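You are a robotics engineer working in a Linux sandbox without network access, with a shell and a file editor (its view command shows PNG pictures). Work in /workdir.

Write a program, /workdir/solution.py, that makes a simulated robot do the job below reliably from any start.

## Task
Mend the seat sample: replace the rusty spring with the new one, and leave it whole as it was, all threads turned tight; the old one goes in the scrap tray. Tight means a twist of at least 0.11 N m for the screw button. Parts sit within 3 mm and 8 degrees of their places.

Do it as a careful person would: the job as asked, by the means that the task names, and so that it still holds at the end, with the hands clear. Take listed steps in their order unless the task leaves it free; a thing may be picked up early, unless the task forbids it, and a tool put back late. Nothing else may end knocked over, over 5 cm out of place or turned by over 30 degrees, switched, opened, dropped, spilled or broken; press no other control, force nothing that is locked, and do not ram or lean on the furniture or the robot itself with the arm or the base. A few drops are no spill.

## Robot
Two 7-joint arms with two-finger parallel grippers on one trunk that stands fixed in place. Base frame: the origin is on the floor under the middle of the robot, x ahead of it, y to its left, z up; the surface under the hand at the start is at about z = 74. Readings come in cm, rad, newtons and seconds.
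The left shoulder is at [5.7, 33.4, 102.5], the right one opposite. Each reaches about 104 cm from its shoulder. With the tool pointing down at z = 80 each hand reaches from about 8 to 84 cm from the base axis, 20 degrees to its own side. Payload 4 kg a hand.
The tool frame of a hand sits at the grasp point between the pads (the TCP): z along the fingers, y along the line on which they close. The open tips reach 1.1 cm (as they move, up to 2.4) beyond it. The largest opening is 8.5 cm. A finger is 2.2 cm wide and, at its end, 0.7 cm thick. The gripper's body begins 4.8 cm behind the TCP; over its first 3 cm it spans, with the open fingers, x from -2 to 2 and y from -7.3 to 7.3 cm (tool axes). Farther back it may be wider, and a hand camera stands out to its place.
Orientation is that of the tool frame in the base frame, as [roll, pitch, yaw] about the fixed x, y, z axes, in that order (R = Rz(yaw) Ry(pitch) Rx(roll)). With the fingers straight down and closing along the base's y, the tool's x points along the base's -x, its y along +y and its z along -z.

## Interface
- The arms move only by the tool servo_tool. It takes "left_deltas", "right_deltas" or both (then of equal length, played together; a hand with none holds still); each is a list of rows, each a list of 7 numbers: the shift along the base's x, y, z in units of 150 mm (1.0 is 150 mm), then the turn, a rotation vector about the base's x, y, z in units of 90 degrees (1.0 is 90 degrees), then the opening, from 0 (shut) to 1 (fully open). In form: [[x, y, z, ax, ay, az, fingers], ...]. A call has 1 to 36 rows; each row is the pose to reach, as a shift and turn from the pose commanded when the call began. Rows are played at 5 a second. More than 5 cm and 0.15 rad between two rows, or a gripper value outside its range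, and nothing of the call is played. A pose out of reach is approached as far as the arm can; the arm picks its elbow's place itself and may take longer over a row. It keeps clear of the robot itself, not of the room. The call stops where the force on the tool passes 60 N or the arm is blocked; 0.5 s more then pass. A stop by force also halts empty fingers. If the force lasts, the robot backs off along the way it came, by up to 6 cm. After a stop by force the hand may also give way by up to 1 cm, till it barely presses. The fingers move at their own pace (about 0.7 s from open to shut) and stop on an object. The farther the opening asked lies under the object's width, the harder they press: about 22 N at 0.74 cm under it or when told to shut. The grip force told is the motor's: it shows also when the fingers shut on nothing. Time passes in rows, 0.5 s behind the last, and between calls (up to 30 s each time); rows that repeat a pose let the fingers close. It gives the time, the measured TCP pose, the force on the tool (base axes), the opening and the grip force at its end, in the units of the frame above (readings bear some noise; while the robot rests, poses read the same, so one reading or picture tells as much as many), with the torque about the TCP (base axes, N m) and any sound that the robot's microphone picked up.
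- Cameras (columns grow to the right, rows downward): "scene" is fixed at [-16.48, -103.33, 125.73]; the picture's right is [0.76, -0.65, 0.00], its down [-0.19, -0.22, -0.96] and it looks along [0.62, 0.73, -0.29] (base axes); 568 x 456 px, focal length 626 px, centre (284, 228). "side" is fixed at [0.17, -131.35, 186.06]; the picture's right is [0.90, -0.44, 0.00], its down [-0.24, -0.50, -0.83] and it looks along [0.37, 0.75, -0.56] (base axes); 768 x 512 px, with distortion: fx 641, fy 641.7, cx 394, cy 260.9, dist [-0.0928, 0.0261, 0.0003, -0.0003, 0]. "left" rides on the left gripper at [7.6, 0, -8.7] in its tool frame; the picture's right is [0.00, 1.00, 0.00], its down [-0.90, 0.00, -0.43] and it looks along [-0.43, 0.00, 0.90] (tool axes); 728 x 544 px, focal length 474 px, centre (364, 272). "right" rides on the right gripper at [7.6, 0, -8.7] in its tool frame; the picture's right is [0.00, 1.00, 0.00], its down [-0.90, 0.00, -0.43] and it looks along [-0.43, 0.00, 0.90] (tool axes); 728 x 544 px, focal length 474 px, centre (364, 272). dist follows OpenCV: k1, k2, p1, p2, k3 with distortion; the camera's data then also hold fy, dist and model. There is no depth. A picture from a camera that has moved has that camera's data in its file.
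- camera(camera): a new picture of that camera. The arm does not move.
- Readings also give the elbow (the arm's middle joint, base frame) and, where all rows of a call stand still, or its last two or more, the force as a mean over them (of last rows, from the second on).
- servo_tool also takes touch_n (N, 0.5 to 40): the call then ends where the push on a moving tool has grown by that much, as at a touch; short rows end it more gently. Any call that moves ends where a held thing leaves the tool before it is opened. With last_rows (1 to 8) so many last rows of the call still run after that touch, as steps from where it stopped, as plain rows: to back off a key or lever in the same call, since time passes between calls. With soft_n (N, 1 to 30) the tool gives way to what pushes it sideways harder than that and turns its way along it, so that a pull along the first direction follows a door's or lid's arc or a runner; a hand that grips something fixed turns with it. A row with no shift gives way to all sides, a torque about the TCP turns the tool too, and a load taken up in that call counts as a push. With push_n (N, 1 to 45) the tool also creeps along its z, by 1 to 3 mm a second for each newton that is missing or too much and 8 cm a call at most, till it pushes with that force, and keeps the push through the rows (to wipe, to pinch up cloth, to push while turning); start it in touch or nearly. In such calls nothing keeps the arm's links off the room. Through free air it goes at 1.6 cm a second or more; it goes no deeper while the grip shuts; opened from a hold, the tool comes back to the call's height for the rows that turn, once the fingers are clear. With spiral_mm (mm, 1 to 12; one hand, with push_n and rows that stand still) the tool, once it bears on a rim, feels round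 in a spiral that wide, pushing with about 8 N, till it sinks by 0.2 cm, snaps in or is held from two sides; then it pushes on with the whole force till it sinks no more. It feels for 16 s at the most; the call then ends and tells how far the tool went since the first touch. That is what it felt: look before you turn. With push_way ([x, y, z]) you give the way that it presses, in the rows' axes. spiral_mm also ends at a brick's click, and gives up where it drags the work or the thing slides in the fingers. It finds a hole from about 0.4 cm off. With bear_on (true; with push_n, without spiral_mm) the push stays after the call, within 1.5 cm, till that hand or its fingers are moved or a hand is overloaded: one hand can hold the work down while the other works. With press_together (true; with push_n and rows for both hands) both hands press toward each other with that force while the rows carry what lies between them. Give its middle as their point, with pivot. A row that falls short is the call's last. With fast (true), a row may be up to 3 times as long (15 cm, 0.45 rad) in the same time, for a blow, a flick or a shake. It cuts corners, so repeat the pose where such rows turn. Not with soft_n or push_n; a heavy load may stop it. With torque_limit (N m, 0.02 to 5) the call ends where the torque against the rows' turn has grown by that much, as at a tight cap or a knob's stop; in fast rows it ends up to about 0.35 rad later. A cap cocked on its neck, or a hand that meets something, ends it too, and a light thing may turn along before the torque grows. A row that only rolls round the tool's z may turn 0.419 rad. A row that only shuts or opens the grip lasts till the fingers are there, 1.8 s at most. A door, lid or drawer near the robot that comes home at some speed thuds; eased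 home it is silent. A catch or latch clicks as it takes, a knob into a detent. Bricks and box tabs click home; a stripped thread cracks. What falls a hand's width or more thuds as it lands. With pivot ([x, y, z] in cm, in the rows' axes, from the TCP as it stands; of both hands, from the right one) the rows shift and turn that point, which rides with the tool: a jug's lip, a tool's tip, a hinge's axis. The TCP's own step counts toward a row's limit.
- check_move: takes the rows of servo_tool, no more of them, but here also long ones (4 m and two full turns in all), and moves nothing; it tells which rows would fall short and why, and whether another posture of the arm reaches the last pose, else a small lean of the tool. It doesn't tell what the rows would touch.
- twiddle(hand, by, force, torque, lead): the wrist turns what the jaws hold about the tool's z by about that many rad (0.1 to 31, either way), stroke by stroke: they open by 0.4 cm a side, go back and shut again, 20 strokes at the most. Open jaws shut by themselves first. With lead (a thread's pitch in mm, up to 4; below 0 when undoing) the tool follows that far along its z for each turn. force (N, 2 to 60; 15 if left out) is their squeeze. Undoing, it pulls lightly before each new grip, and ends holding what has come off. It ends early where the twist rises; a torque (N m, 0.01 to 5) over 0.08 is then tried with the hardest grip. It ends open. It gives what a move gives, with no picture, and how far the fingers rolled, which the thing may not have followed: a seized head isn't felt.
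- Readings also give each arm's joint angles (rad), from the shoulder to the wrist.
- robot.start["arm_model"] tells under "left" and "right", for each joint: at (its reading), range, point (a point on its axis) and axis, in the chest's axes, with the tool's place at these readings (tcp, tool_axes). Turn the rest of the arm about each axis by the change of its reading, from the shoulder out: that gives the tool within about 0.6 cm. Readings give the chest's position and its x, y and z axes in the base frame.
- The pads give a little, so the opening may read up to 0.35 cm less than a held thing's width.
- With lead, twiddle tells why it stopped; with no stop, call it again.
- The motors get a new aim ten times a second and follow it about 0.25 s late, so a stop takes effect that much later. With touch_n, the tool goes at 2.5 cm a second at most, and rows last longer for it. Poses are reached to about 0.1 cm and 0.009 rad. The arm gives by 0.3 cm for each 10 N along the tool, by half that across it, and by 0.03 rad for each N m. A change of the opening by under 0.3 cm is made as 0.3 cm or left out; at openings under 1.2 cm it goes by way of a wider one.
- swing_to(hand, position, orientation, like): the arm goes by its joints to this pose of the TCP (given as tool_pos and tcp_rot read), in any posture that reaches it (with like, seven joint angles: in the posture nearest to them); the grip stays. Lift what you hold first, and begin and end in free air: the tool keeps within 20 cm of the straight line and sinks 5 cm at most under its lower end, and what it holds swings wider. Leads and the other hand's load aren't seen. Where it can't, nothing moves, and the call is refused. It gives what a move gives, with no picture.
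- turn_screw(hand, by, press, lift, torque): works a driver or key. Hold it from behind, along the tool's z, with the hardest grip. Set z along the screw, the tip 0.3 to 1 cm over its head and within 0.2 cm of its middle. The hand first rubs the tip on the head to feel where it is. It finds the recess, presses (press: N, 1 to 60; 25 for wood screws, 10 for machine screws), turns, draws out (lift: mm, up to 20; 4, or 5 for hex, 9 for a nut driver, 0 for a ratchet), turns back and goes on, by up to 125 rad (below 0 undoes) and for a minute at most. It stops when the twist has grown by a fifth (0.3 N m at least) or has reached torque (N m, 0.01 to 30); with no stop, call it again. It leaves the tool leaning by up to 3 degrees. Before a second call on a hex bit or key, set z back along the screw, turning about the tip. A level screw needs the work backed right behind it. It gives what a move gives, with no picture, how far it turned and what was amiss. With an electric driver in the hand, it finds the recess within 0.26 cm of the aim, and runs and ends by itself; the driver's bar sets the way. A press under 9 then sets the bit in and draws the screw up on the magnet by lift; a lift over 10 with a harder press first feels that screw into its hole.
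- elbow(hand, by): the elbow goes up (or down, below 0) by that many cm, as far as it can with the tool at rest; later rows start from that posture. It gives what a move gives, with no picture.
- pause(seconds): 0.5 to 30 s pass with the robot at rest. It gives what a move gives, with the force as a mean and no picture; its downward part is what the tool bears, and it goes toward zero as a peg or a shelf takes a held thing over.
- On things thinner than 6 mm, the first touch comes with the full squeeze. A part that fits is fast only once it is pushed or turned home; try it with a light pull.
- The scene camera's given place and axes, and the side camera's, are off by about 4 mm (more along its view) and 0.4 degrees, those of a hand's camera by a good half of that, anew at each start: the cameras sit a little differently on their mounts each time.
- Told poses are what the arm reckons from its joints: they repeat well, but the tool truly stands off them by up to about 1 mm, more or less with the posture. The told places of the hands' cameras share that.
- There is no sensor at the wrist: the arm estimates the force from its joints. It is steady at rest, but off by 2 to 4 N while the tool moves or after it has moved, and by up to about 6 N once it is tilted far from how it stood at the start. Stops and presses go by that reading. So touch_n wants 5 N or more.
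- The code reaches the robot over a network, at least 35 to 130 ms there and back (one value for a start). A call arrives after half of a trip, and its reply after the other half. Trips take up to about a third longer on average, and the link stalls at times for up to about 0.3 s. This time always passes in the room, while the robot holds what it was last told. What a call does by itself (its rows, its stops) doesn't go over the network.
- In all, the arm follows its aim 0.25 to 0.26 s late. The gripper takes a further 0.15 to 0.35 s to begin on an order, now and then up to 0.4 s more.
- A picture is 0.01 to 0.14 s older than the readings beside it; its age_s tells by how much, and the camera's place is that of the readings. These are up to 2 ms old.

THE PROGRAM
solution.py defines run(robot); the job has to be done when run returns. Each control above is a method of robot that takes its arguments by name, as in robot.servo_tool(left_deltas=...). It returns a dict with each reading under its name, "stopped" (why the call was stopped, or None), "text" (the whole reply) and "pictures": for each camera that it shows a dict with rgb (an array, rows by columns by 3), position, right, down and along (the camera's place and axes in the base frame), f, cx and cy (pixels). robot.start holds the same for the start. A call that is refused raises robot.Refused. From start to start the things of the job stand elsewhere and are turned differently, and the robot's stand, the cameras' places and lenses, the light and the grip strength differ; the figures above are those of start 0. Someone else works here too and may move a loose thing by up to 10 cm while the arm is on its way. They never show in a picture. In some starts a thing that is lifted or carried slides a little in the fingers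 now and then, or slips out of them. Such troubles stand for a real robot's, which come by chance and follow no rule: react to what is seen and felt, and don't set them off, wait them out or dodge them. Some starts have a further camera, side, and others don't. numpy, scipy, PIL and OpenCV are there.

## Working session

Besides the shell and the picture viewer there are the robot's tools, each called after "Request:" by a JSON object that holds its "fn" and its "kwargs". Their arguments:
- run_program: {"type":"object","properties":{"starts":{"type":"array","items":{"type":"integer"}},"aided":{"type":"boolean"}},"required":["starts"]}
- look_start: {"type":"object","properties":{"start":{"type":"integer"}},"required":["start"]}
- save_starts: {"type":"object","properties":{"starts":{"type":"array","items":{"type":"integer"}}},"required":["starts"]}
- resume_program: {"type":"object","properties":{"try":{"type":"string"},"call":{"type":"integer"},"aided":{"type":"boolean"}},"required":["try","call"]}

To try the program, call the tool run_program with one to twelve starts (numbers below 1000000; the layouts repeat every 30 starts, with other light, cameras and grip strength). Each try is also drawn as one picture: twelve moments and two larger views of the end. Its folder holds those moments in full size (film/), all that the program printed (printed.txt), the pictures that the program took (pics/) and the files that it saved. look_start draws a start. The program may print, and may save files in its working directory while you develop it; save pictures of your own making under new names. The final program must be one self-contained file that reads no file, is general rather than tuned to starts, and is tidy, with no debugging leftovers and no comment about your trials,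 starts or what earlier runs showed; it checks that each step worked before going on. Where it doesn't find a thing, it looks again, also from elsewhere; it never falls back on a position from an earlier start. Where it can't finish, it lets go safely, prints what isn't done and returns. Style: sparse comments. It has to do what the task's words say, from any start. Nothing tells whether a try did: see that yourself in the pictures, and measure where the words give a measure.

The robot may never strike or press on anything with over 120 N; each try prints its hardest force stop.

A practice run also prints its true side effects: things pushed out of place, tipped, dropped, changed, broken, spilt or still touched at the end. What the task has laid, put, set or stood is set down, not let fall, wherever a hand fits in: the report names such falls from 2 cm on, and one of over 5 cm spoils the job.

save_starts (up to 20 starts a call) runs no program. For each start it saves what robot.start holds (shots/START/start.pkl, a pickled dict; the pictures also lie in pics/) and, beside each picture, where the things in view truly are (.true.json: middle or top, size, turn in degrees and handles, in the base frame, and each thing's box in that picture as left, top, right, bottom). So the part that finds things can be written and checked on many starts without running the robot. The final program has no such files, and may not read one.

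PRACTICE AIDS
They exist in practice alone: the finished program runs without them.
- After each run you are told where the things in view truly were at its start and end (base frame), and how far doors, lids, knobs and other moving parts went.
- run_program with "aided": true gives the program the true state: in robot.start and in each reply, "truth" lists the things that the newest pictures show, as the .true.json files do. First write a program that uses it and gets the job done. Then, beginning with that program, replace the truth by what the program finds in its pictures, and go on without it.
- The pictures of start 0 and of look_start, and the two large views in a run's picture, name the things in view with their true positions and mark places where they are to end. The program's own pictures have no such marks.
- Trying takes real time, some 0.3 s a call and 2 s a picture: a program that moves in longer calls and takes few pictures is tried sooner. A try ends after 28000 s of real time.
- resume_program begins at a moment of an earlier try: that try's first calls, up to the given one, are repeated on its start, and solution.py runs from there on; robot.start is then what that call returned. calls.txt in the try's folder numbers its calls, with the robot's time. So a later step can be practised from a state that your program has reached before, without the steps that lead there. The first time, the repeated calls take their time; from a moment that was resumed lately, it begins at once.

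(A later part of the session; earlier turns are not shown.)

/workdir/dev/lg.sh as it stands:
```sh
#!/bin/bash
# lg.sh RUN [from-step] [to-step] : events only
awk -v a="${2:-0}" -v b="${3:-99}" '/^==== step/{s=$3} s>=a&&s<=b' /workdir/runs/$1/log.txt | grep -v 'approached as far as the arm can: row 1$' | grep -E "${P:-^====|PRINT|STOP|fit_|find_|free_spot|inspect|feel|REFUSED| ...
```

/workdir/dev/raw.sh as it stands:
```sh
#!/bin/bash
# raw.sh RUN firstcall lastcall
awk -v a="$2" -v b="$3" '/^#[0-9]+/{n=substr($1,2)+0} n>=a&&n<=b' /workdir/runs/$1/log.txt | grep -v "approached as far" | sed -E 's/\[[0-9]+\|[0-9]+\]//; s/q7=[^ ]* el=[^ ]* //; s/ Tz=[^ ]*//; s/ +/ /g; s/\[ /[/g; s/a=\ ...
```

```bash
cd /workdir; P='^====|PRINT|STOP|DROP' W=170 bash dev/lg.sh 037_start131 0 99 | head -70; ls runs/037_start131
```

```text
==== step 0 look the job over at call 0
#14[30|24] l n=24 d=[-0.01 -0.01 -3.5 ] a=[-0.  0.  0.] o=0.0 {'touch_n': 6} -> [47.01 13.04 76.36] h=1.57 q7=-1.43 el=11 F=[0.1, 0.6, 1.8] Tz=0.13 w=0.0 gf=31.4 STOP
#16[33|27] l n=14 d=[-0.01 -0.04 -1.97] a=[-0.  0.  0.] o=0.0 {'touch_n': 6} -> [47.05 13.02 76.37] h=1.57 q7=-1.44 el=11 F=[1.1, -0.1, 1.3] Tz=0.02 w=0.0 gf=31.4 STOP
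==== step 1 take off the right button at call 19
PRINT DROP right button [59.61 -2.73 99.44]
PRINT Trying to take off the right button: the right button is not in the hand
#141[277|341] l n=2 d=[-0.99  1.95  0.67] a=[-0.05 -0.04  0.07] o=8.5  -> [ 53.77  47.21 107.57] h=1.55 q7=-1.03 el=32 F=[1.2, -0.2, 1.1] Tz=-0.17 w=8.47 gf=0.1 STOP
PRINT Trying to take off the right button: the right button is not in the hand
#156[302|359] l n=3 d=[-0.24 10.37  0.76] a=[-0.06  0.04 -0.01] o=8.5  -> [ 51.66  48.15 106.69] h=1.59 q7=-1.12 el=32 F=[0.4, -1.4, 2.3] Tz=-0.22 w=8.51 gf=0.1 STOP
#157[303|360] l n=3 d=[-0.23 10.13  0.25] a=[-0.09  0.06 -0.02] o=8.5  -> [ 51.73  48.24 106.47] h=1.58 q7=-1.11 el=32 F=[0.0, -0.9, 1.9] Tz=-0.25 w=8.51 gf=0.0 STOP
PRINT Trying to take off the right button: the left hand met something on its way
#160[306|364] l n=4 d=[-0.43 10.75  0.27] a=[-0.03  0.03 -0.  ] o=8.5  -> [ 51.85  47.65 106.72] h=1.57 q7=-1.08 el=32 F=[0.2, -0.7, 0.8] Tz=-0.05 w=8.51 gf=0.0 STOP
#161[307|364] l n=4 d=[-0.45 10.73  0.22] a=[-0.05  0.03 -0.  ] o=8.5  -> [ 51.94  48.35 106.5 ] h=1.58 q7=-1.12 el=31 F=[-0.1, -0.5, 1.6] Tz=-0.19 w=8.51 gf=0.0 STOP
#162[308|365] l n=3 d=[-0.54 10.03  0.44] a=[-0.11  0.06 -0.01] o=8.5  -> [ 52.06  48.45 106.35] h=1.57 q7=-1.11 el=31 F=[1.3, -0.6, 1.0] Tz=-0.07 w=8.51 gf=0.2 STOP
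PRINT Trying to take off the right button: the left hand met something on its way
#165[312|369] l n=4 d=[-0.54 10.57  0.26] a=[-0.03  0.03  0.  ] o=8.5  -> [ 52.1   47.79 106.72] h=1.58 q7=-1.10 el=32 F=[0.6, -0.5, 0.8] Tz=-0.03 w=8.51 gf=0.0 STOP
#166[313|369] l n=3 d=[-0.63 10.46  0.22] a=[-0.07  0.04 -0.01] o=8.5  -> [ 52.21  48.42 106.84] h=1.57 q7=-1.12 el=31 F=[-0.4, -2.5, 2.8] Tz=-0.17 w=8.51 gf=0.6 STOP
#167[314|370] l n=3 d=[-0.74  9.83  0.1 ] a=[-0.12  0.06 -0.  ] o=8.5  -> [ 52.27  48.48 106.68] h=1.57 q7=-1.11 el=31 F=[0.3, -0.7, 1.3] Tz=-0.07 w=8.51 gf=0.0 STOP
PRINT Trying to take off the right button: the left hand met something on its way
#170[318|374] l n=4 d=[-0.81 10.55  0.13] a=[-0.04  0.02  0.  ] o=8.5  -> [ 52.34  47.88 106.68] h=1.56 q7=-1.09 el=32 F=[0.9, -0.7, 0.4] Tz=-0.1 w=8.51 gf=0.1 STOP
#171[319|375] l n=3 d=[-0.94 10.39  0.26] a=[-0.07  0.03  0.01] o=8.5  -> [ 52.42  48.35 106.8 ] h=1.57 q7=-1.10 el=32 F=[0.2, -0.8, 2.4] Tz=-0.3 w=8.51 gf=0.2 STOP
#172[320|375] l n=3 d=[-1.02  9.92  0.14] a=[-0.1   0.06  0.01] o=8.5  -> [ 52.52  48.21 106.46] h=1.55 q7=-1.08 el=32 F=[1.5, -1.4, 0.7] Tz=-0.12 w=8.51 gf=0.1 STOP
PRINT Trying to take off the right button: the left hand met something on its way
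#175[324|379] l n=4 d=[-0.84 10.56  0.27] a=[-0.05  0.02  0.01] o=8.5  -> [ 52.52  47.98 106.72] h=1.57 q7=-1.09 el=32 F=[0.8, -1.0, 1.1] Tz=-0.02 w=8.51 gf=0.0 STOP
#176[324|380] l n=3 d=[-1.11 10.42  0.22] a=[-0.07  0.03  0.  ] o=8.5  -> [ 52.63  48.38 106.89] h=1.57 q7=-1.11 el=32 F=[-0.9, -0.1, 2.0] Tz=-0.28 w=8.51 gf=0.4 STOP
PRINT Trying to take off the right button: the left hand met something on its way
#179[328|384] l n=4 d=[-1.   10.7   0.16] a=[-0.03  0.01  0.02] o=8.5  -> [ 52.49  48.   107.04] h=1.56 q7=-1.09 el=32 F=[-0.6, -1.1, 1.8] Tz=-0.16 w=8.51 gf=0.1 STOP
#180[329|384] l n=3 d=[-1.14 10.36 -0.1 ] a=[-0.08  0.03  0.01] o=8.5  -> [ 52.67  48.1  106.71] h=1.55 q7=-1.08 el=32 F=[1.9, -1.8, 0.1] Tz=-0.12 w=8.51 gf=0.0 STOP
PRINT Trying to take off the right button: the left hand met something on its way
PRINT Not done: take off the right button; take off the left button; take off the cover pad; take off the soft foam pad; take off the firm foam pad; take off the felt pad
calls.txt
film
film.png
log.txt
pics
printed.txt
solution.py
state0.pkl
state1.pkl
v10.pkl
v103.pkl
v107.pkl
v112.pkl
v140.pkl
v143.pkl
v145.pkl
v155.pkl
v159.pkl
v164.pkl
v169.pkl
v174.pkl
v178.pkl
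v2.pkl
v22.pkl
v3.pkl
v5.pkl
v6.pkl
```

```bash
cd /workdir; W=200 V=zzzz bash dev/raw.sh 037_start131 98 158; cat runs/037_start131/printed.txt | tail -20
```

```text
#98 l n=14 d=[-0.76 -3.48 -0. ] a=[0. 0. -1.72] o=4.1 -> [59.61 -2.73 99.44] h=0.54 F=[1.1, 0.2, 0.8] w=4.07 gf=0.1 
 ~ heard: thud
 H screw button [-2.28 4.24 24.51] tilt 0 CHANGED
PRINT DROP right button [59.61 -2.73 99.44]
#99 l n=3 d=[0. 0. 0.] o=2.2 -> [59.62 -2.78 99.48] h=0.54 F=[0.6, -0.4, 0.7] w=2.18 gf=0.1 
PRINT Trying to take off the right button: the right button is not in the hand
#100 l n=9 d=[0.01 5.98 7.48] a=[-0. -0. 1.03] o=2.2 -> [59.68 3.12 106.98] h=1.58 F=[0.0, -0.3, -1.0] w=2.18 gf=0.1 
#101 l elbow {'by': 30} -> [59.67 3.16 106.97] h=1.57 F=[0.7, -0.1, 0.2] w=2.18 gf=0.0 
#102 l n=1 d=[0. 0. 0.] o=8.5 -> [59.67 3.16 106.97] h=1.57 F=[0.6, -0.3, 0.1] w=8.51 gf=0.1 
#103 pic left
 T screw button (59.8, -7.4, 74.9) -86.0 0 74.0
 sighting right button n=1 (array([58.9, -1.9, 87.9]), 88, 1)
#104 l n=10 d=[-18.15 28.59 3.53] o=8.5 -> [41.48 31.81 110.46] h=1.57 F=[1.0, 0.4, 1.6] w=8.51 gf=0.1 
#105 r n=22 d=[13.82 26.41 -2.37] a=[-0. 0. -2.71] o=8.5 -> [51.96 -21.13 108.07] h=-0.21 F=[0.3, -1.4, -0.6] w=8.51 gf=0.1 
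#106 r n=11 d=[6.91 13.22 -1.17] a=[0. 0. -1.36] o=8.5 -> [58.81 -7.94 106.93] h=-1.57 F=[1.5, -0.7, -0.2] w=8.51 gf=0.2 
#107 pic right
#108 r n=13 d=[-20.72 -39.62 3.56] o=8.5 -> [38. -47.53 110.54] h=-1.57 F=[1.2, 0.6, -1.9] w=8.51 gf=0.2 
#109 l n=15 d=[4.49 -13.29 -1.4 ] a=[0. -0. -1.86] o=8.5 -> [45.99 18.43 109.01] h=-0.28 F=[0.2, 0.8, 0.3] w=8.51 gf=0.1 
#110 l n=17 d=[5.09 -15.05 -1.57] a=[-0. -0. -2.11] o=8.5 -> [51.13 3.39 107.46] h=-2.40 F=[0.9, 0.5, 0.2] w=8.51 gf=0.0 
#111 l n=6 d=[1.78 -5.3 -0.54] a=[-0. -0. -0.75] o=8.5 -> [52.88 -1.93 106.91] h=-3.14 F=[0.9, 0.5, 0.7] w=8.51 gf=0.1 
#112 pic left
 sighting right button n=2 (array([59.9, -7.4, 74.5]), 2, 0)
 take_stock right button [59.86 -7.36 74.45] rel=[-21. 1. 1.] tilt=0 h=0 awry=True fitted=False
 best_grip right button left [-0.8 -0.95 2.57] lean=0.75 h=-2.3
#113 l n=1 d=[0. 0. 0.] o=4.6 -> [52.86 -1.92 106.92] h=-3.14 F=[0.8, 0.7, 0.7] w=4.62 gf=0.0 
#114 l n=8 d=[4.13 -8.86 -7.49] a=[-0. -0. 0.87] o=4.6 -> [56.99 -10.74 99.46] h=-2.27 F=[0.2, 0.7, 1.2] w=4.62 gf=0.1 
#115 l n=3 d=[0. -0. -8.36] a=[0.25 -0.21 -0. ] o=4.6 -> [57. -10.78 91.09] h=-2.27 F=[-0.5, -1.7, 0.2] w=4.62 gf=0.1 
#116 l n=3 d=[0. 0. -8.36] a=[0.25 -0.21 0. ] o=4.6 -> [57.03 -10.75 82.78] h=-2.27 F=[-0.7, -1.7, 0.4] w=4.62 gf=0.0 
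#117 l n=1 d=[-0.01 -0. -2.81] a=[0.08 -0.07 0. ] o=4.6 -> [56.96 -10.73 79.95] h=-2.27 F=[-0.7, -2.6, -0.4] w=4.62 gf=0.1 
#118 l n=10 d=[2.07 2.44 -3.44] o=4.6 {t12.0} -> [59.04 -8.25 76.46] h=-2.27 F=[-1.5, -2.0, 0.2] w=4.62 gf=0.0 
#119 l n=1 d=[0. 0. 0.] o=2.2 -> [59.01 -8.29 76.49] h=-2.27 F=[-1.4, -2.1, 0.7] w=3.07 gf=32.8 
#120 l n=5 d=[0. 0. 2.] o=2.2 {t12.0} -> [59.1 -8.38 78.52] h=-2.27 F=[-1.1, -2.3, 0.1] w=3.07 gf=32.9 
 H screw button [0.23 -0.05 2. ] tilt 0 
 free_spot right button [52. 44. 73.94] h=-30.00 tilt=0.00 rel=[-8.51 30.54 0. ]
 parking right button [52. 44. 73.94] h=-30.00 tilt=0.00 awkward=True
#121 l n=3 d=[0.02 -0.03 9.3 ] a=[-0.25 0.21 -0. ] o=2.2 -> [58.99 -8.34 87.8 ] h=-2.27 F=[-0.8, -1.4, 0.1] w=3.07 gf=32.9 
 H screw button [0.24 -0.03 1.98] tilt 18 CHANGED
#122 l n=3 d=[0.04 -0.03 9.3 ] a=[-0.25 0.21 0. ] o=2.2 -> [59.15 -8.33 97.09] h=-2.27 F=[-0.8, -0.1, -0.8] w=3.07 gf=33.0 
 H screw button [0.16 -0.02 1.98] tilt 36 CHANGED
#123 l n=1 d=[-0.01 -0.02 3.1 ] a=[-0.08 0.07 0. ] o=2.2 -> [59.08 -8.39 100.2 ] h=-2.27 F=[1.1, 0.4, 0.7] w=3.07 gf=32.8 
 H screw button [0.22 -0.07 2. ] tilt 43 CHANGED
#124 l n=2 d=[-1.16 0.92 3.24] o=2.2 -> [57.95 -7.47 103.41] h=-2.27 F=[0.8, 0.0, -0.4] w=3.07 gf=32.9 
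#125 l n=15 d=[-4.86 50.84 0.01] a=[-0. -0. 1.74] o=2.2 -> [53.02 43.42 103.39] h=-0.52 F=[1.0, -0.2, -0.1] w=3.07 gf=33.0 
#126 l n=3 d=[0.01 -0. -9.34] a=[0.14 0.24 -0. ] o=2.2 -> [53.06 43.35 94.08] h=-0.52 F=[1.3, -0.5, -1.1] w=3.07 gf=33.3 
 H screw button [0.21 -0.08 2. ] tilt 27 CHANGED
#127 l n=3 d=[0.01 0. -9.34] a=[0.14 0.24 0. ] o=2.2 -> [53.13 43.34 84.76] h=-0.52 F=[1.7, 0.4, -1.6] w=3.07 gf=33.4 
 H screw button [0.22 -0.02 1.95] tilt 10 CHANGED
#128 l n=2 d=[-0.01 0.01 -6.24] a=[0.09 0.16 0. ] o=2.2 -> [53.15 43.39 78.46] h=-0.52 F=[2.2, 0.7, -1.8] w=3.07 gf=32.9 
 H screw button [0.18 0.01 1.97] tilt 1 CHANGED
#129 l n=4 d=[-0.02 -0. -1.59] o=2.2 {t12.0} -> [53.03 43.37 76.92] h=-0.53 F=[0.8, 1.8, -2.2] w=3.07 gf=33.0 
#130 l n=4 d=[0.01 0. -0.5 ] o=2.2 {t6} -> [53.06 43.36 76.45] h=-0.53 F=[1.8, 1.7, -1.0] w=3.07 gf=32.9 
#131 l n=1 d=[0. 0. 0.] o=4.6 -> [53.07 43.38 76.37] h=-0.53 F=[1.4, 1.4, -2.3] w=4.59 gf=0.1 
#132 l n=1 d=[0. 0. 2.69] o=4.6 -> [53.11 43.37 79.14] h=-0.53 F=[1.4, 1.2, -4.0] w=4.59 gf=0.1 
#133 l n=3 d=[0.01 -0. 4.3 ] a=[-0.16 -0.28 -0. ] o=4.6 -> [53.06 43.28 83.45] h=-0.52 F=[1.0, 0.0, -1.7] w=4.59 gf=0.1 
#134 l n=3 d=[0.02 0.02 4.29] a=[-0.16 -0.28 -0. ] o=4.6 -> [53.14 43.34 87.73] h=-0.52 F=[0.8, -0.6, -0.2] w=4.59 gf=0.0 
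#135 l n=1 d=[-0. 0.01 1.42] a=[-0.05 -0.09 -0. ] o=4.6 -> [53.1 43.42 89.11] h=-0.53 F=[0.4, -1.0, 0.1] w=4.59 gf=0.1 
#136 l n=3 d=[-0.01 0.04 10.31] o=4.6 -> [53.09 43.45 99.42] h=-0.53 F=[0.7, 0.0, 0.7] w=4.59 gf=0.0 
#137 l n=17 d=[-1.09 6.57 7.5 ] a=[-0. -0. 2.1] o=4.6 -> [53.04 47.87 106.25] h=1.50 F=[14.7, -29.1, -8.5] w=4.59 gf=0.1 
#138 l elbow {'by': 30} -> [52.97 47.91 106.3 ] h=1.51 F=[14.8, -27.5, -9.1] w=4.59 gf=0.1 
#139 l n=1 d=[0. 0. 0.] o=8.5 -> [52.95 47.89 106.32] h=1.50 F=[14.5, -27.1, -7.9] w=8.47 gf=0.0 
#140 pic left
 T screw button (52.0, 44.0, 74.9) 13.0 0 74.0
 sighting right button n=1 (array([52. , 43.8, 74.5]), 5, 0)
#141 l n=2 d=[-0.99 1.95 0.67] a=[-0.05 -0.04 0.07] o=8.5 -> [53.77 47.21 107.57] h=1.55 F=[1.2, -0.2, 1.1] w=8.47 gf=0.1 STOP
 ~ stopped in row 2 (left hand): the arm was blocked (hand on something outside)
#142 l n=1 d=[-1.75 2.61 -0.63] a=[-0. 0.02 0.02] o=8.5 -> [53.1 47.7 106.68] h=1.53 F=[14.8, -29.6, -0.4] w=8.47 gf=0.1 
#143 pic left
#144 l n=14 d=[-7.08 -3.87 0.26] a=[-0.02 -0.04 1.61] o=8.5 -> [45.04 45.87 106.98] h=3.19 F=[0.9, -0.2, 1.0] w=8.47 gf=0.1 
#145 pic left
 sighting right button n=2 (array([52. , 44.1, 74.8]), 4, 0)
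 take_stock right button [52.02 44.06 74.79] rel=[31. 8. 1.] tilt=0 h=0 awry=True fitted=False
 best_grip right button left [0. 0. 2.65] lean=0.00 h=3.0
#146 l n=1 d=[0. 0. 0.] o=4.6 -> [45.03 45.85 106.99] h=3.19 F=[1.4, -0.1, 1.8] w=4.59 gf=0.1 
#147 l n=3 d=[6.99 -1.8 -7.55] a=[-0.02 0.08 -0.22] o=4.6 -> [51.98 44.07 99.41] h=2.97 F=[0.9, -0.3, 1.3] w=4.59 gf=0.1 
#148 l n=6 d=[0.01 -0. -18.14] o=4.6 -> [51.98 44.06 81.27] h=2.97 F=[0.4, -0.1, 1.3] w=4.59 gf=0.1 
#149 l n=10 d=[0.01 -0. -4.69] o=4.6 {t12.0} -> [51.96 44.08 76.58] h=2.97 F=[0.0, 0.2, 2.3] w=4.59 gf=0.0 
#150 l n=1 d=[0. 0. 0.] o=2.2 -> [52.01 44.07 76.63] h=2.97 F=[0.9, 0.5, 0.5] w=2.18 gf=0.1 
#151 l n=5 d=[0. 0. 2.] o=2.2 {t12.0} -> [52. 44.04 78.59] h=2.97 F=[1.1, -1.0, 0.1] w=2.18 gf=0.0 
 H screw button [2.03 8.03 3.69] tilt 0 
PRINT Trying to take off the right button: the right button is not in the hand
#152 l n=6 d=[-0. -0.02 20.84] o=2.2 -> [51.96 44.04 99.49] h=2.97 F=[-0.1, -0.2, 1.1] w=2.18 gf=0.0 
#153 l n=12 d=[0.01 6. 7.48] a=[0. -0. -1.4] o=2.2 -> [51.63 47.89 106.15] h=1.58 F=[-16.7, -37.2, -14.3] w=2.18 gf=0.0 
#154 l n=1 d=[0. 0. 0.] o=8.5 -> [51.76 47.94 106.24] h=1.58 F=[-15.0, -36.4, -12.5] w=8.51 gf=0.1 
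#155 pic left
 T screw button (51.4, 52.3, 74.9) 15.0 0 74.0
 sighting right button n=1 (array([51.4, 52.3, 74.6]), 2, 0)
#156 l n=3 d=[-0.24 10.37 0.76] a=[-0.06 0.04 -0.01] o=8.5 -> [51.66 48.15 106.69] h=1.59 F=[0.4, -1.4, 2.3] w=8.51 gf=0.1 STOP
 ~ stopped in row 2 (left hand): the force on the tool passed its limit at 65 N (the readings are from after the stop)
#157 l n=3 d=[-0.23 10.13 0.25] a=[-0.09 0.06 -0.02] o=8.5 -> [51.73 48.24 106.47] h=1.58 F=[0.0, -0.9, 1.9] w=8.51 gf=0.0 STOP
 ~ stopped in row 3 (left hand): the force on the tool passed its limit at 71 N (the readings are from after the stop)
PRINT Trying to take off the right button: the left hand met something on its way
#158 l n=1 d=[0.27 1.8 0.47] a=[-0.1 0.05 -0.01] o=8.5 -> [51.83 47.63 106.67] h=1.57 F=[-15.8, -39.9, -2.4] w=8.51 gf=0.1 
Trying to take off the right button: the right button is not in the hand
Trying to take off the right button: the right button is not in the hand
Trying to take off the right button: the left hand met something on its way
Trying to take off the right button: the left hand met something on its way
Trying to take off the right button: the left hand met something on its way
Trying to take off the right button: the left hand met something on its way
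Trying to take off the right button: the left hand met something on its way
Trying to take off the right button: the left hand met something on its way
Not done: take off the right button; take off the left button; take off the cover pad; take off the soft foam pad; take off the firm foam pad; take off the felt pad; scrap the rusty spring; fit the new spring; put back the felt pad; put back the firm foam pad; put back the soft foam pad; put back the cover pad; screw on the left button; screw on the right button
```

View /workdir/runs/037_start131/film.png

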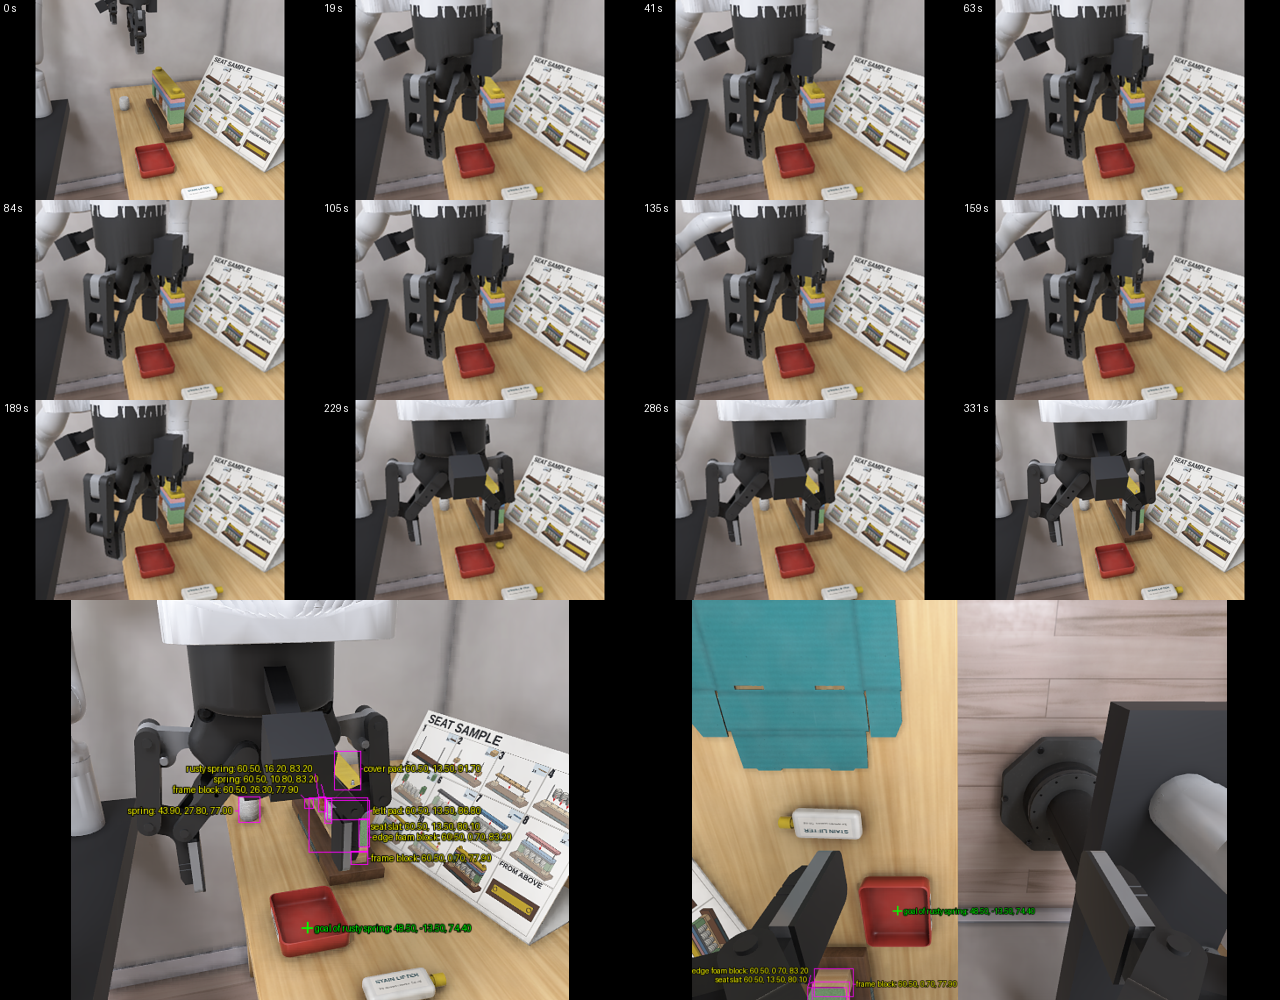

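```bash
cd /workdir; P='^====|PRINT|take_stock|best_grip|sighting|parking' W=150 bash dev/lg.sh 037_start154 5 99 | head -70
```

```text
==== step 5 take off the firm foam pad at call 268
     parking firm foam pad [46.97  8.93 77.34] h=89.76 tilt=0.00 awkward=False
==== step 6 take off the felt pad at call 313
     parking felt pad [46.98  8.86 79.14] h=89.79 tilt=0.00 awkward=False
==== step 7 scrap the rusty spring at call 360
==== step 8 fit the new spring at call 390
     best_grip new spring left [ 0.  -0.   3.8] lean=0.00 h=0.9
==== step 9 put back the felt pad at call 418
     best_grip felt pad left [0.   0.   2.35] lean=0.00 h=1.6
PRINT DROP felt pad [60.53  8.54 99.35]
PRINT Trying to put back the felt pad: the felt pad is not in the hand
     sighting felt pad n=1 None
     sighting felt pad n=1 (array([61.6,  0.5, 74.4]), 5, 91)
     sighting felt pad n=2 None
     sighting felt pad n=1 (array([38.7, -8.2, 94.1]), 15, 88)
     sighting felt pad n=2 None
     sighting felt pad n=1 None
     sighting felt pad n=1 None
     sighting felt pad n=1 None
     sighting felt pad n=1 None
PRINT Trying to put back the felt pad: the felt pad has got away
     sighting felt pad n=1 None
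     sighting felt pad n=1 None
     sighting felt pad n=1 (array([ 38.2, -11.1,  90.9]), 13, 92)
     sighting felt pad n=2 None
     sighting felt pad n=1 None
     sighting felt pad n=1 None
     sighting felt pad n=1 None
     sighting felt pad n=1 None
PRINT Trying to put back the felt pad: the felt pad has got away
     sighting felt pad n=1 None
     sighting felt pad n=1 None
     sighting felt pad n=1 None
     sighting felt pad n=1 (array([35.6, 10. , 78.2]), 12, 90)
     sighting felt pad n=2 None
     sighting felt pad n=1 (array([56.6, 50.9, 77.5]), 0, 0)
PRINT Trying to put back the felt pad: the left hand met something on its way
     sighting felt pad n=1 None
     sighting felt pad n=1 None
     sighting felt pad n=1 (array([38.1, -7.1, 89.7]), 6, 91)
     sighting felt pad n=2 None
     sighting felt pad n=1 (array([35.5,  8.7, 76.4]), 13, 90)
     sighting felt pad n=2 None
     sighting felt pad n=1 None
     sighting felt pad n=1 None
     sighting felt pad n=1 None
PRINT Trying to put back the felt pad: the felt pad has got away
     sighting felt pad n=1 None
     sighting felt pad n=1 (array([61.4,  0.3, 74.7]), 6, 91)
     sighting felt pad n=2 None
     sighting felt pad n=1 (array([38.5, -9.1, 92.6]), 12, 88)
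     sighting felt pad n=2 None
     sighting felt pad n=1 None
     sighting felt pad n=1 (array([56.2, 49.9, 79. ]), 0, 0)
PRINT Trying to put back the felt pad: the left hand met something on its way
     sighting felt pad n=1 None
     sighting felt pad n=1 None
     sighting felt pad n=1 (array([ 38.2, -11.1,  90.8]), 14, 91)
     sighting felt pad n=2 None
     sighting felt pad n=1 None
     sighting felt pad n=1 None
     sighting felt pad n=1 None
     sighting felt pad n=1 None
PRINT Trying to put back the felt pad: the felt pad has got away
     sighting felt pad n=1 None
     sighting felt pad n=1 None
     sighting felt pad n=1 (array([37.5, -7.2, 85.9]), 4, 89)
     sighting felt pad n=2 None
     sighting felt pad n=1 None
     sighting felt pad n=1 (array([56.5, 51. , 77.5]), 0, 0)
```

```bash
cd /workdir; grep -h "free_spot" runs/037_start*/log.txt runs/035_start*/log.txt | sed -E 's/.*free_spot ([a-z ]+) \[.*rel=\[ *([-0-9.]+) +([-0-9.]+).*/\1 \2 \3/' | awk '{n=$1" "$2; x=$(NF-1); y=$NF; printf "%s %d %d\n", n, x, y}' | sort | uniq -c | awk '{a[$2" "$3]=a[$2" "$3]" ("$4","$5")x"$1} END{for(k in a) print k, a[k]}'; cat src/c_parts.py
```

```text
right button  (-15,22)x1 (-16,-39)x2 (-17,-39)x1 (-8,30)x1 (0,-25)x10 (0,-26)x1 (0,-31)x1 (1,-26)x5 (1,-28)x3 (13,2)x1
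new spring  (-11,24)x1 (-13,4)x1 (-13,5)x2 (0,26)x1 (8,25)x1
left button  (-1,30)x1 (-12,18)x2 (-13,-6)x1 (-13,-7)x1 (-13,0)x19 (-13,8)x1 (-15,29)x1 (-16,30)x1 (-17,30)x1 (-2,25)x1 (-3,26)x1 (-4,26)x1 (-7,26)x1 (0,25)x5 (11,20)x1 (11,21)x1 (12,18)x3 (13,13)x1 (13,18)x1 (13,8)x1 (16,10)x1 (3,25)x1
cover pad  (-1,26)x2 (-13,-1)x5 (-13,-2)x1 (-13,0)x27 (13,13)x6 (13,16)x3 (13,9)x2 (7,25)x3 (9,24)x1


# Straight edges of the fully open finger on the tool's +y side.
FINGER_EDGES = [
    ((-0.6, 4.25, 1.203), (0.6, 4.25, 1.203), "dark"),
    ((-1.084, 4.25, -2.2), (-1.084, 4.25, 0.4), "dark"),
    ((1.122, 4.377, 0.4), (1.122, 4.377, -2.5), "dark"),
    ((1.122, 4.89, -2.5), (1.122, 4.89, -0.6), "dark"),
    ((1.122, 4.28, 0.82), (1.122, 4.8, 0.82), None),
    ((1.122, 4.4, -2.549), (1.122, 4.8, -2.549), "dark"),
]
HELD = 1e-4


def finger_model(view, pose):
    return [trace(view, pose, np.array([a, b][::side]) * (1, side, 1), 3.0, inside)
            for side in (1, -1) for a, b, inside in FINGER_EDGES]


def find_mount(view):
    """How the camera must be moved on the hand for the open fingers to appear where they are."""
    edges = [e for e in finger_model(view, view.tool) if e.inside]
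    points = np.concatenate([e.points for e in edges])[::2]
    normals = np.concatenate([e.in_picture(view, view.tool)[1] for e in edges])[::2]
    brightness = cv2.GaussianBlur(np.log(view.rgb.sum(2) + 10), (0, 0), 1.5)
    shifts = box(*[np.arange(-0.8, 0.81, 0.08)] * 3)
    uv = view.project(view.tool(points + shifts[:, None]))
    contrast = sample(brightness, uv + 2 * normals) - sample(brightness, uv - 2 * normals)
    start = view.tool * Pose(shifts[np.argmax(np.clip(contrast, -0.3, 0.3).sum(1))])
    spread = (0.3, 0.3, 0.3, 0.005, 0.005, 0.005, 0.001)
    fingers = fit([view], start, finger_model, spread, (5, 3, 2), masked=False)
    return fingers.pose.inverse() * view.tool if fingers.match > 0.75 else None


class Part:
    """A loose thing. grip is the TCP in its frame, wide the opening to come with and squeeze how far to shut
    under its width. A part that has got away is astray from its last pose, and awry once it is found."""

    reaches, least_match, least_fallen, peek = (20, 10, 5, 3, 2), 0.6, 0.5, 10 * UP

    def __init__(self, name, colour, solid, grip=(0, 0, 0), wide=0.0, squeeze=0.75):
        self.name, self.colour, self.solid = name, colour, solid
        self.grip, self.wide, self.squeeze = np.array(grip, float), wide, squeeze
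        self.height = solid[:, 2].max()
        self.middle = self.height / 2 * UP
        self.pose, self.astray, self.awry = None, None, False
        self.failed_grips = []

    def lose(self, pose):
        self.pose, self.astray, self.awry = None, pose, False

    def has_balked(self, arm, tool):
        return any(user is arm and np.linalg.norm(tool.p - other.p) < 2
                   and np.linalg.norm(turn_vector(tool.R @ other.R.T)) < 0.25 for user, other in self.failed_grips)

    def foot(self, pose):
        return pose(self.solid)[:, 2].min()

    def across(self, pose, tool):
        """Its width between the fingers."""
        return np.ptp(pose(self.solid) @ tool.R[:, 1])

    def sits_at(self, seat):
        """Whether its anchors are at the seat's, or no higher over them than its rod or peg allows."""
        off = np.abs(seat.inverse()(self.pose(self.anchors))) - np.abs(self.anchors)
        return (np.abs(off) < (self.play, self.play, self.rise)).all()

    def standing(self, vector):
        """The pose in which it stands on the origin, turned by this vector."""
        pose = leaning(self.middle, vector)
        return pose + -self.foot(pose) * UP

    def as_held(self, hold):
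        """How it stands when an upright hand sets it down."""
        return self.standing(turn_vector(pointing_down((0, 0, 0), 0.0).R @ hold.R))

    def model(self, view, pose):
        return [silhouette(view, pose, self.solid, self.colour)]

    def headings(self):
        return np.radians(np.arange(0, 180, 5))

    def fit_resting(self, views, start, sink=HELD, pitch=HELD):
        return fit(views, start, self.model, (1.0, 1.0, sink, HELD, pitch, 0.1, HELD), self.reaches)

    def fit_between(self, view):
        return self.fit_resting([view], self.pose)


class Tray(Part):
    reaches, least_match, floor = (20, 10, 5, 3), 0.4, 0.4
    walls = [wall * (side, side, 1) for side in (1, -1)
             for wall in (box((4.8, 5.25), (-6.45, 6.45), (0, 2.7)), box((-5.25, 5.25), (6.0, 6.45), (0, 2.7)))]
    walls.append(box((-5, 5), (-6, 6), (0, floor)))

    def __init__(self):
        corners = box((-4.1, 4.1), (-5.3, 5.3), (0,))[:, None] + lathe([(0, 1.15), (2.7, 1.15)], 16)
        super().__init__("scrap tray", "red", corners.reshape(-1, 3))

    def holds(self, part):
        return (np.abs(self.pose.inverse()(part.pose(part.middle))) < (4.0, 5.0, 4.5)).all()


class Round(Part):
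    """core is the point on its axis that comes between the fingers."""

    guesses, tumble, slant_doubt, depth_doubt = 30, (1, 1, 1, 0.3, 0.3, HELD, HELD), 0.1, 0.45
    most_lean, tilt_cost = 0.75, 12
    attitudes = list(lathe([(0, 1.0), (0, np.pi / 2)], 8)) + [(np.pi, 0, 0)]

    def headings(self):
        return [0.0]

    def grips(self, pose):
        """Tool poses to take it with, each with a cost. A leaning hand can turn it toward upright;
        by its ends it can only be carried to a better place."""
        axis = pose.R[:, 2]
        headings = np.radians(np.arange(0, 360, 10))
        if pose.tilt > 0.1:
            headings = np.arctan2(*axis[1::-1]) + np.radians(np.arange(0, 360, 90 if pose.tilt > 1.3 else 180))
        low = pose(self.core)[2] - self.foot(pose) < 0.8
        for heading in headings:
            ahead = upright(pose(self.core), heading)
            by_ends = abs(axis @ ahead.R[:, 1]) > 0.7
            tilt = np.pi if by_ends else np.arctan2(axis @ ahead.R[:, 0], axis[2])
            reach = np.zeros(3) if by_ends else self.grip - self.core
            for lean in self.most_lean * np.array([0, 0.5, 1, -0.5, -1]):
                remains = max(0, abs(wrap(tilt - lean)) - self.most_lean)
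                cost = self.tilt_cost * remains + 4 * abs(lean) + 0.5 * (lean < 0) + by_ends
                for aside in np.sign(lean) * np.array([0.7, 0.3]) if low and lean else [0]:
                    yield ahead * pitched(lean) * pointing_down(reach - (aside, 0, 0), 0.0), cost

    def hold(self, grip):
        return grip.inverse() * upright((0, 0, 0), np.arctan2(grip.R[0, 1], -grip.R[1, 1]))

    def best_stand(self, hold):
        """How near to upright the hand can stand it: on its foot, its side or its head."""
        if abs(hold.R[1, 2]) > 0.7 or not self.tilt_cost:
            return self.as_held(hold)
        tilt = np.arctan2(hold.R[0, 2], -hold.R[2, 2])
        rest = np.pi / 2 * np.ceil((abs(tilt) - self.most_lean - 0.2) / (np.pi / 2)) * np.sign(tilt)
        return self.standing((0, np.clip(rest, tilt - self.most_lean, tilt + self.most_lean), 0))

    def turned_over(self, pose):
        return pose * leaning(self.middle, (np.pi, 0, 0))

    def likeliest(self, view, pose):
        """Its outline hardly tells which end is which: the hole in its foot does, or else its last pose."""
        if pose.tilt < 0.3:
            pose = upright(pose(self.middle) - self.middle)
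        if pose.R[:, 2] @ self.astray.R[:, 2] < -0.5:
            pose = self.turned_over(pose)
        sight = pose.inverse()(view.camera.p) - self.middle
        if abs(sight[2]) < 0.5 * np.linalg.norm(sight):
            return pose
        face = self.height * (sight[2] > 0)
        inner, outer = (sample(view.colour[..., 2], view.project(pose(lathe([(face, r) for r in radii], 16)))[None])
                        for radii in ((0, 0.15, 0.3, 0.45), (0.9, 1.1)))
        hole = np.percentile(inner, 10) < np.median(outer) - 0.6
        return self.turned_over(pose) if hole == (sight[2] > 0) else pose

    def fit_resting(self, views, start, sink=HELD, pitch=HELD):
        return fit(views, start, self.model, (1.0, 1.0, sink, pitch, pitch, HELD, HELD), self.reaches)

    def slips(self):
        leans = [(0, 0.3, 0), (0, -0.3, 0)] + list(lathe([(0, 0.55)], 8))
        return ([Pose((shift, 0, 0)) for shift in (0.7, -0.7, 1.5, -1.5)]
                + [leaning(self.middle, lean) + (shift, 0, 0) for shift in (0, 0.8, -0.8) for lean in leans])

    def fit_held(self, view, start, opening):
        """The outline shows a lean only roughly, so a small one is taken for none."""
        fits = [fit([view], start, self.model, (0.5, 0.05, 0.3, lean / 2, lean, HELD, HELD), (32,) + self.reaches,
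                    self.middle) for lean in (HELD, 0.15)]
        lean = np.linalg.norm(turn_vector(fits[1].pose.R @ start.R.T))
        return fits[1] if lean > 0.05 and fits[1].match > fits[0].match else fits[0]


class Spring(Round):
    reaches, least_match, least_fallen, core = (20, 10, 6, 4), 0.68, 0.62, 2.9 * UP
    anchors, play, rise = box((0,), (0,), (0, 5.85)), 0.35, 0.45

    def __init__(self, name, colour):
        profile = [(5.85 * t, 2.07 + 0.395 * np.sin(np.pi * t) ** 0.64) for t in np.linspace(0, 1, 11)]
        super().__init__(name, colour, lathe(profile), (0, 0, 3.8), 6.8, 0.73)


class RustySpring(Spring):
    """As scrap, it need not be stood up."""

    tilt_cost = 0

    def likeliest(self, view, pose):
        return upright(pose(self.middle) - self.middle) if pose.tilt < 0.3 else pose


class Button(Round):
    core = 0.5 * UP
    anchors, play, rise = box((0,), (0,), (0, 1.7)), 0.6, 1.2

    def __init__(self, name, end):
        dome = [(1.72 - 0.715 * t * t, 1.55 * t) for t in (1, 0.92, 0.8, 0.6, 0.4, 0.2)]
        super().__init__(name, "yellow", lathe([(0, 1.55)] + dome), (0, 0, 2.65), 4.6, 0.9)
        self.end, self.turns = end, THREAD_TURNS


class Pad(Part):
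    """Held lightly by its middle: a hard squeeze narrows the holes, and a tilted pad wedges on the rods."""

    width, peek = 5.45, np.array([7.0, 0.0, 12.5])
    guesses, tumble, slant_doubt, depth_doubt = 4, (1, 1, 1, 0.3, 0.1, 0.1, HELD), 0.0, 1.3
    attitudes = [(0.6, 0, 0), (-0.6, 0, 0), (np.pi / 2, 0, 0), (0, 0.25, 0), (0, -0.25, 0)]

    def __init__(self, name, colour, level, height, rounding=0.03):
        super().__init__(name, colour, rounded_box(29.6, self.width, height, rounding), (0, 0, 2.35), 7.0)
        self.level, self.rise = level, ROD_TOP + 0.6 - level
        self.anchors, self.play = box((ROD_AT, -ROD_AT), (0,), (0,)), 0.6

    def grips(self, pose):
        """Tool poses to take it with, each with a cost that grows toward its ends and with a roll against it."""
        roll, pitch, heading = Rotation.from_matrix(pose.R).as_euler("xyz")
        for lean in {0.0, *np.clip(roll, (-0.3, -0.6), (0.3, 0.6))} if abs(roll) < 1.1 else {0.0}:
            frame = upright(pose(self.middle), heading) * pitched(np.clip(pitch, -0.5, 0.5)) * rolled(lean)
            depth = -self.foot(frame.inverse() * pose * Pose(R=np.diag([0, 1, 1])))
            for x in (0, 4, -4, 8, -8, 11, -11, 13.3, -13.3):
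                place = frame.inverse()(pose(self.middle + (x, 0, 0))) + max(self.grip[2] - depth, depth - 1.6) * UP
                yield frame * pointing_down(place, 0.0), 0.6 * abs(x) + 4 * abs(roll - lean)

    def presses(self, pose):
        """Tool poses that put the shut fingertips on an end, each with the way to drag it and a cost."""
        for end, lean, roll in itertools.product((1, -1), (0, 0.3, 0.6), (0, 0.3, -0.3)):
            top = pose(self.middle + (13.3 * end, 0, 0)) + min(self.height / 2 / np.cos(pose.tilt), 2.7) * UP
            tip = upright(top, pose.heading) * pitched(end * lean) * rolled(roll)
            way = upright((0, 0, 0), pose.heading)((end, 0, 0))
            yield tip * pointing_down(finger_reach(0) * UP, 0.0), way, 2 * (lean + abs(roll))

    def hold(self, grip):
        return grip.inverse()

    def best_stand(self, hold):
        """Let go on an edge, it lies down by itself; one that stands on its side is tipped a little."""
        roll = np.arctan2(hold.R[1, 2], -hold.R[2, 2])
        return self.standing((roll * (0 if abs(roll) < 0.15 else 1 if abs(roll) < 1.1 else 0.72), 0, 0))

    def likeliest(self, view, pose):
        """It is the same whichever way round it lies, and its outline shows a roll only roughly."""
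        roll, pitch, heading = Rotation.from_matrix(pose.R).as_euler("xyz")
        roll = wrap(2 * roll) / 2
        angles = roll * (abs(roll) > 0.25), pitch * (abs(pitch) > 0.03), heading
        pose = Pose(pose(self.middle), Rotation.from_euler("xyz", angles).as_matrix())
        return pose * upright(-self.middle, np.pi * (np.cos(heading - 0.5) < 0))

    def fit_resting(self, views, start, sink=HELD, pitch=HELD):
        spread = (1.0, 1.0, sink, HELD, pitch, 0.1, 0.01 if sink == HELD else HELD)
        return fit(views, start, self.model, spread, self.reaches)

    def fit_between(self, view):
        return fit([view], self.pose, self.model, (HELD, 1.0, HELD, HELD, HELD, 0.1, 0.02), self.reaches)

    def slips(self):
        return [leaning(self.middle, (0, sign * angle, 0)) + sign * rise * UP for sign in (1, -1)
                for angle, rise in [(0, 0.5), (0.08, 0), (0.2, 0), (0, 1.0), (0.35, 0)]]

    def fit_held(self, view, start, opening):
        """The fingers keep it centred and straight, so only its slip and pitch are taken from the picture."""
        found = fit([view], start, self.model, (HELD, 0.1, 0.5, 0.005, 0.1, 0.02, 0.002), (32,) + self.reaches,
                    self.middle, min(1.0, (opening - 0.05) / self.width))
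        change = start.inverse() * found.pose
        found.pose = start * (leaning(self.middle, turn_vector(change.R) * (0, 1, 0))
                              + (change(self.middle) - self.middle) * UP)
        return found


# The sample, in a frame on the table under its middle.
ROD_AT, ROD_SHOULDER, ROD_TOP = 12.8, 18.2, 19.4
SLAT_TOP, PEG_TOP, COVER_TOP = 6.2, 7.1, 18.6
SLOTS = (-8.1, -2.7, 2.7, 8.1)
PITCH, THREAD_TURNS = 0.1, 6.1
BOARD = box((-18, 18), (-5, 5), (0, 2.6))
SLAT = box((-14.8, 14.8), (-2.75, 2.75), (0, SLAT_TOP))
BLOCKS = [box((x - 1.9, x + 1.9), (-2.75, 2.75), (SLAT_TOP, 12.2)) for x in (ROD_AT, -ROD_AT)]
ROD = lathe([(0, 0.35), (ROD_TOP, 0.35)], 8)


def block_model(view, pose):
    return [silhouette(view, pose, block, "green") for block in BLOCKS]


def find_rod(view, guess, covered):
    """The foot of the rod that stands within 3 mm of the guess: where its tip's outline has the most contrast."""
    tip = lathe([(COVER_TOP if covered else 18.25, 0.315), (19.0, 0.325), (19.3, 0.2)], 24)
    edges = silhouette(view, Pose(guess), tip, None, 1.5)
    normals = edges.in_picture(view, Pose(guess))[1]
    feet = guess + box(*[np.arange(-0.3, 0.31, 0.01)] * 2, (0,))
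    uv, image = view.project(feet[:, None] + edges.points), np.sqrt(view.rgb)
    contrast = np.linalg.norm(sample(image, uv + 1.2 * normals) - sample(image, uv - 1.2 * normals), axis=2)
    return feet[np.argmax(np.sqrt(contrast).sum(1))]
```

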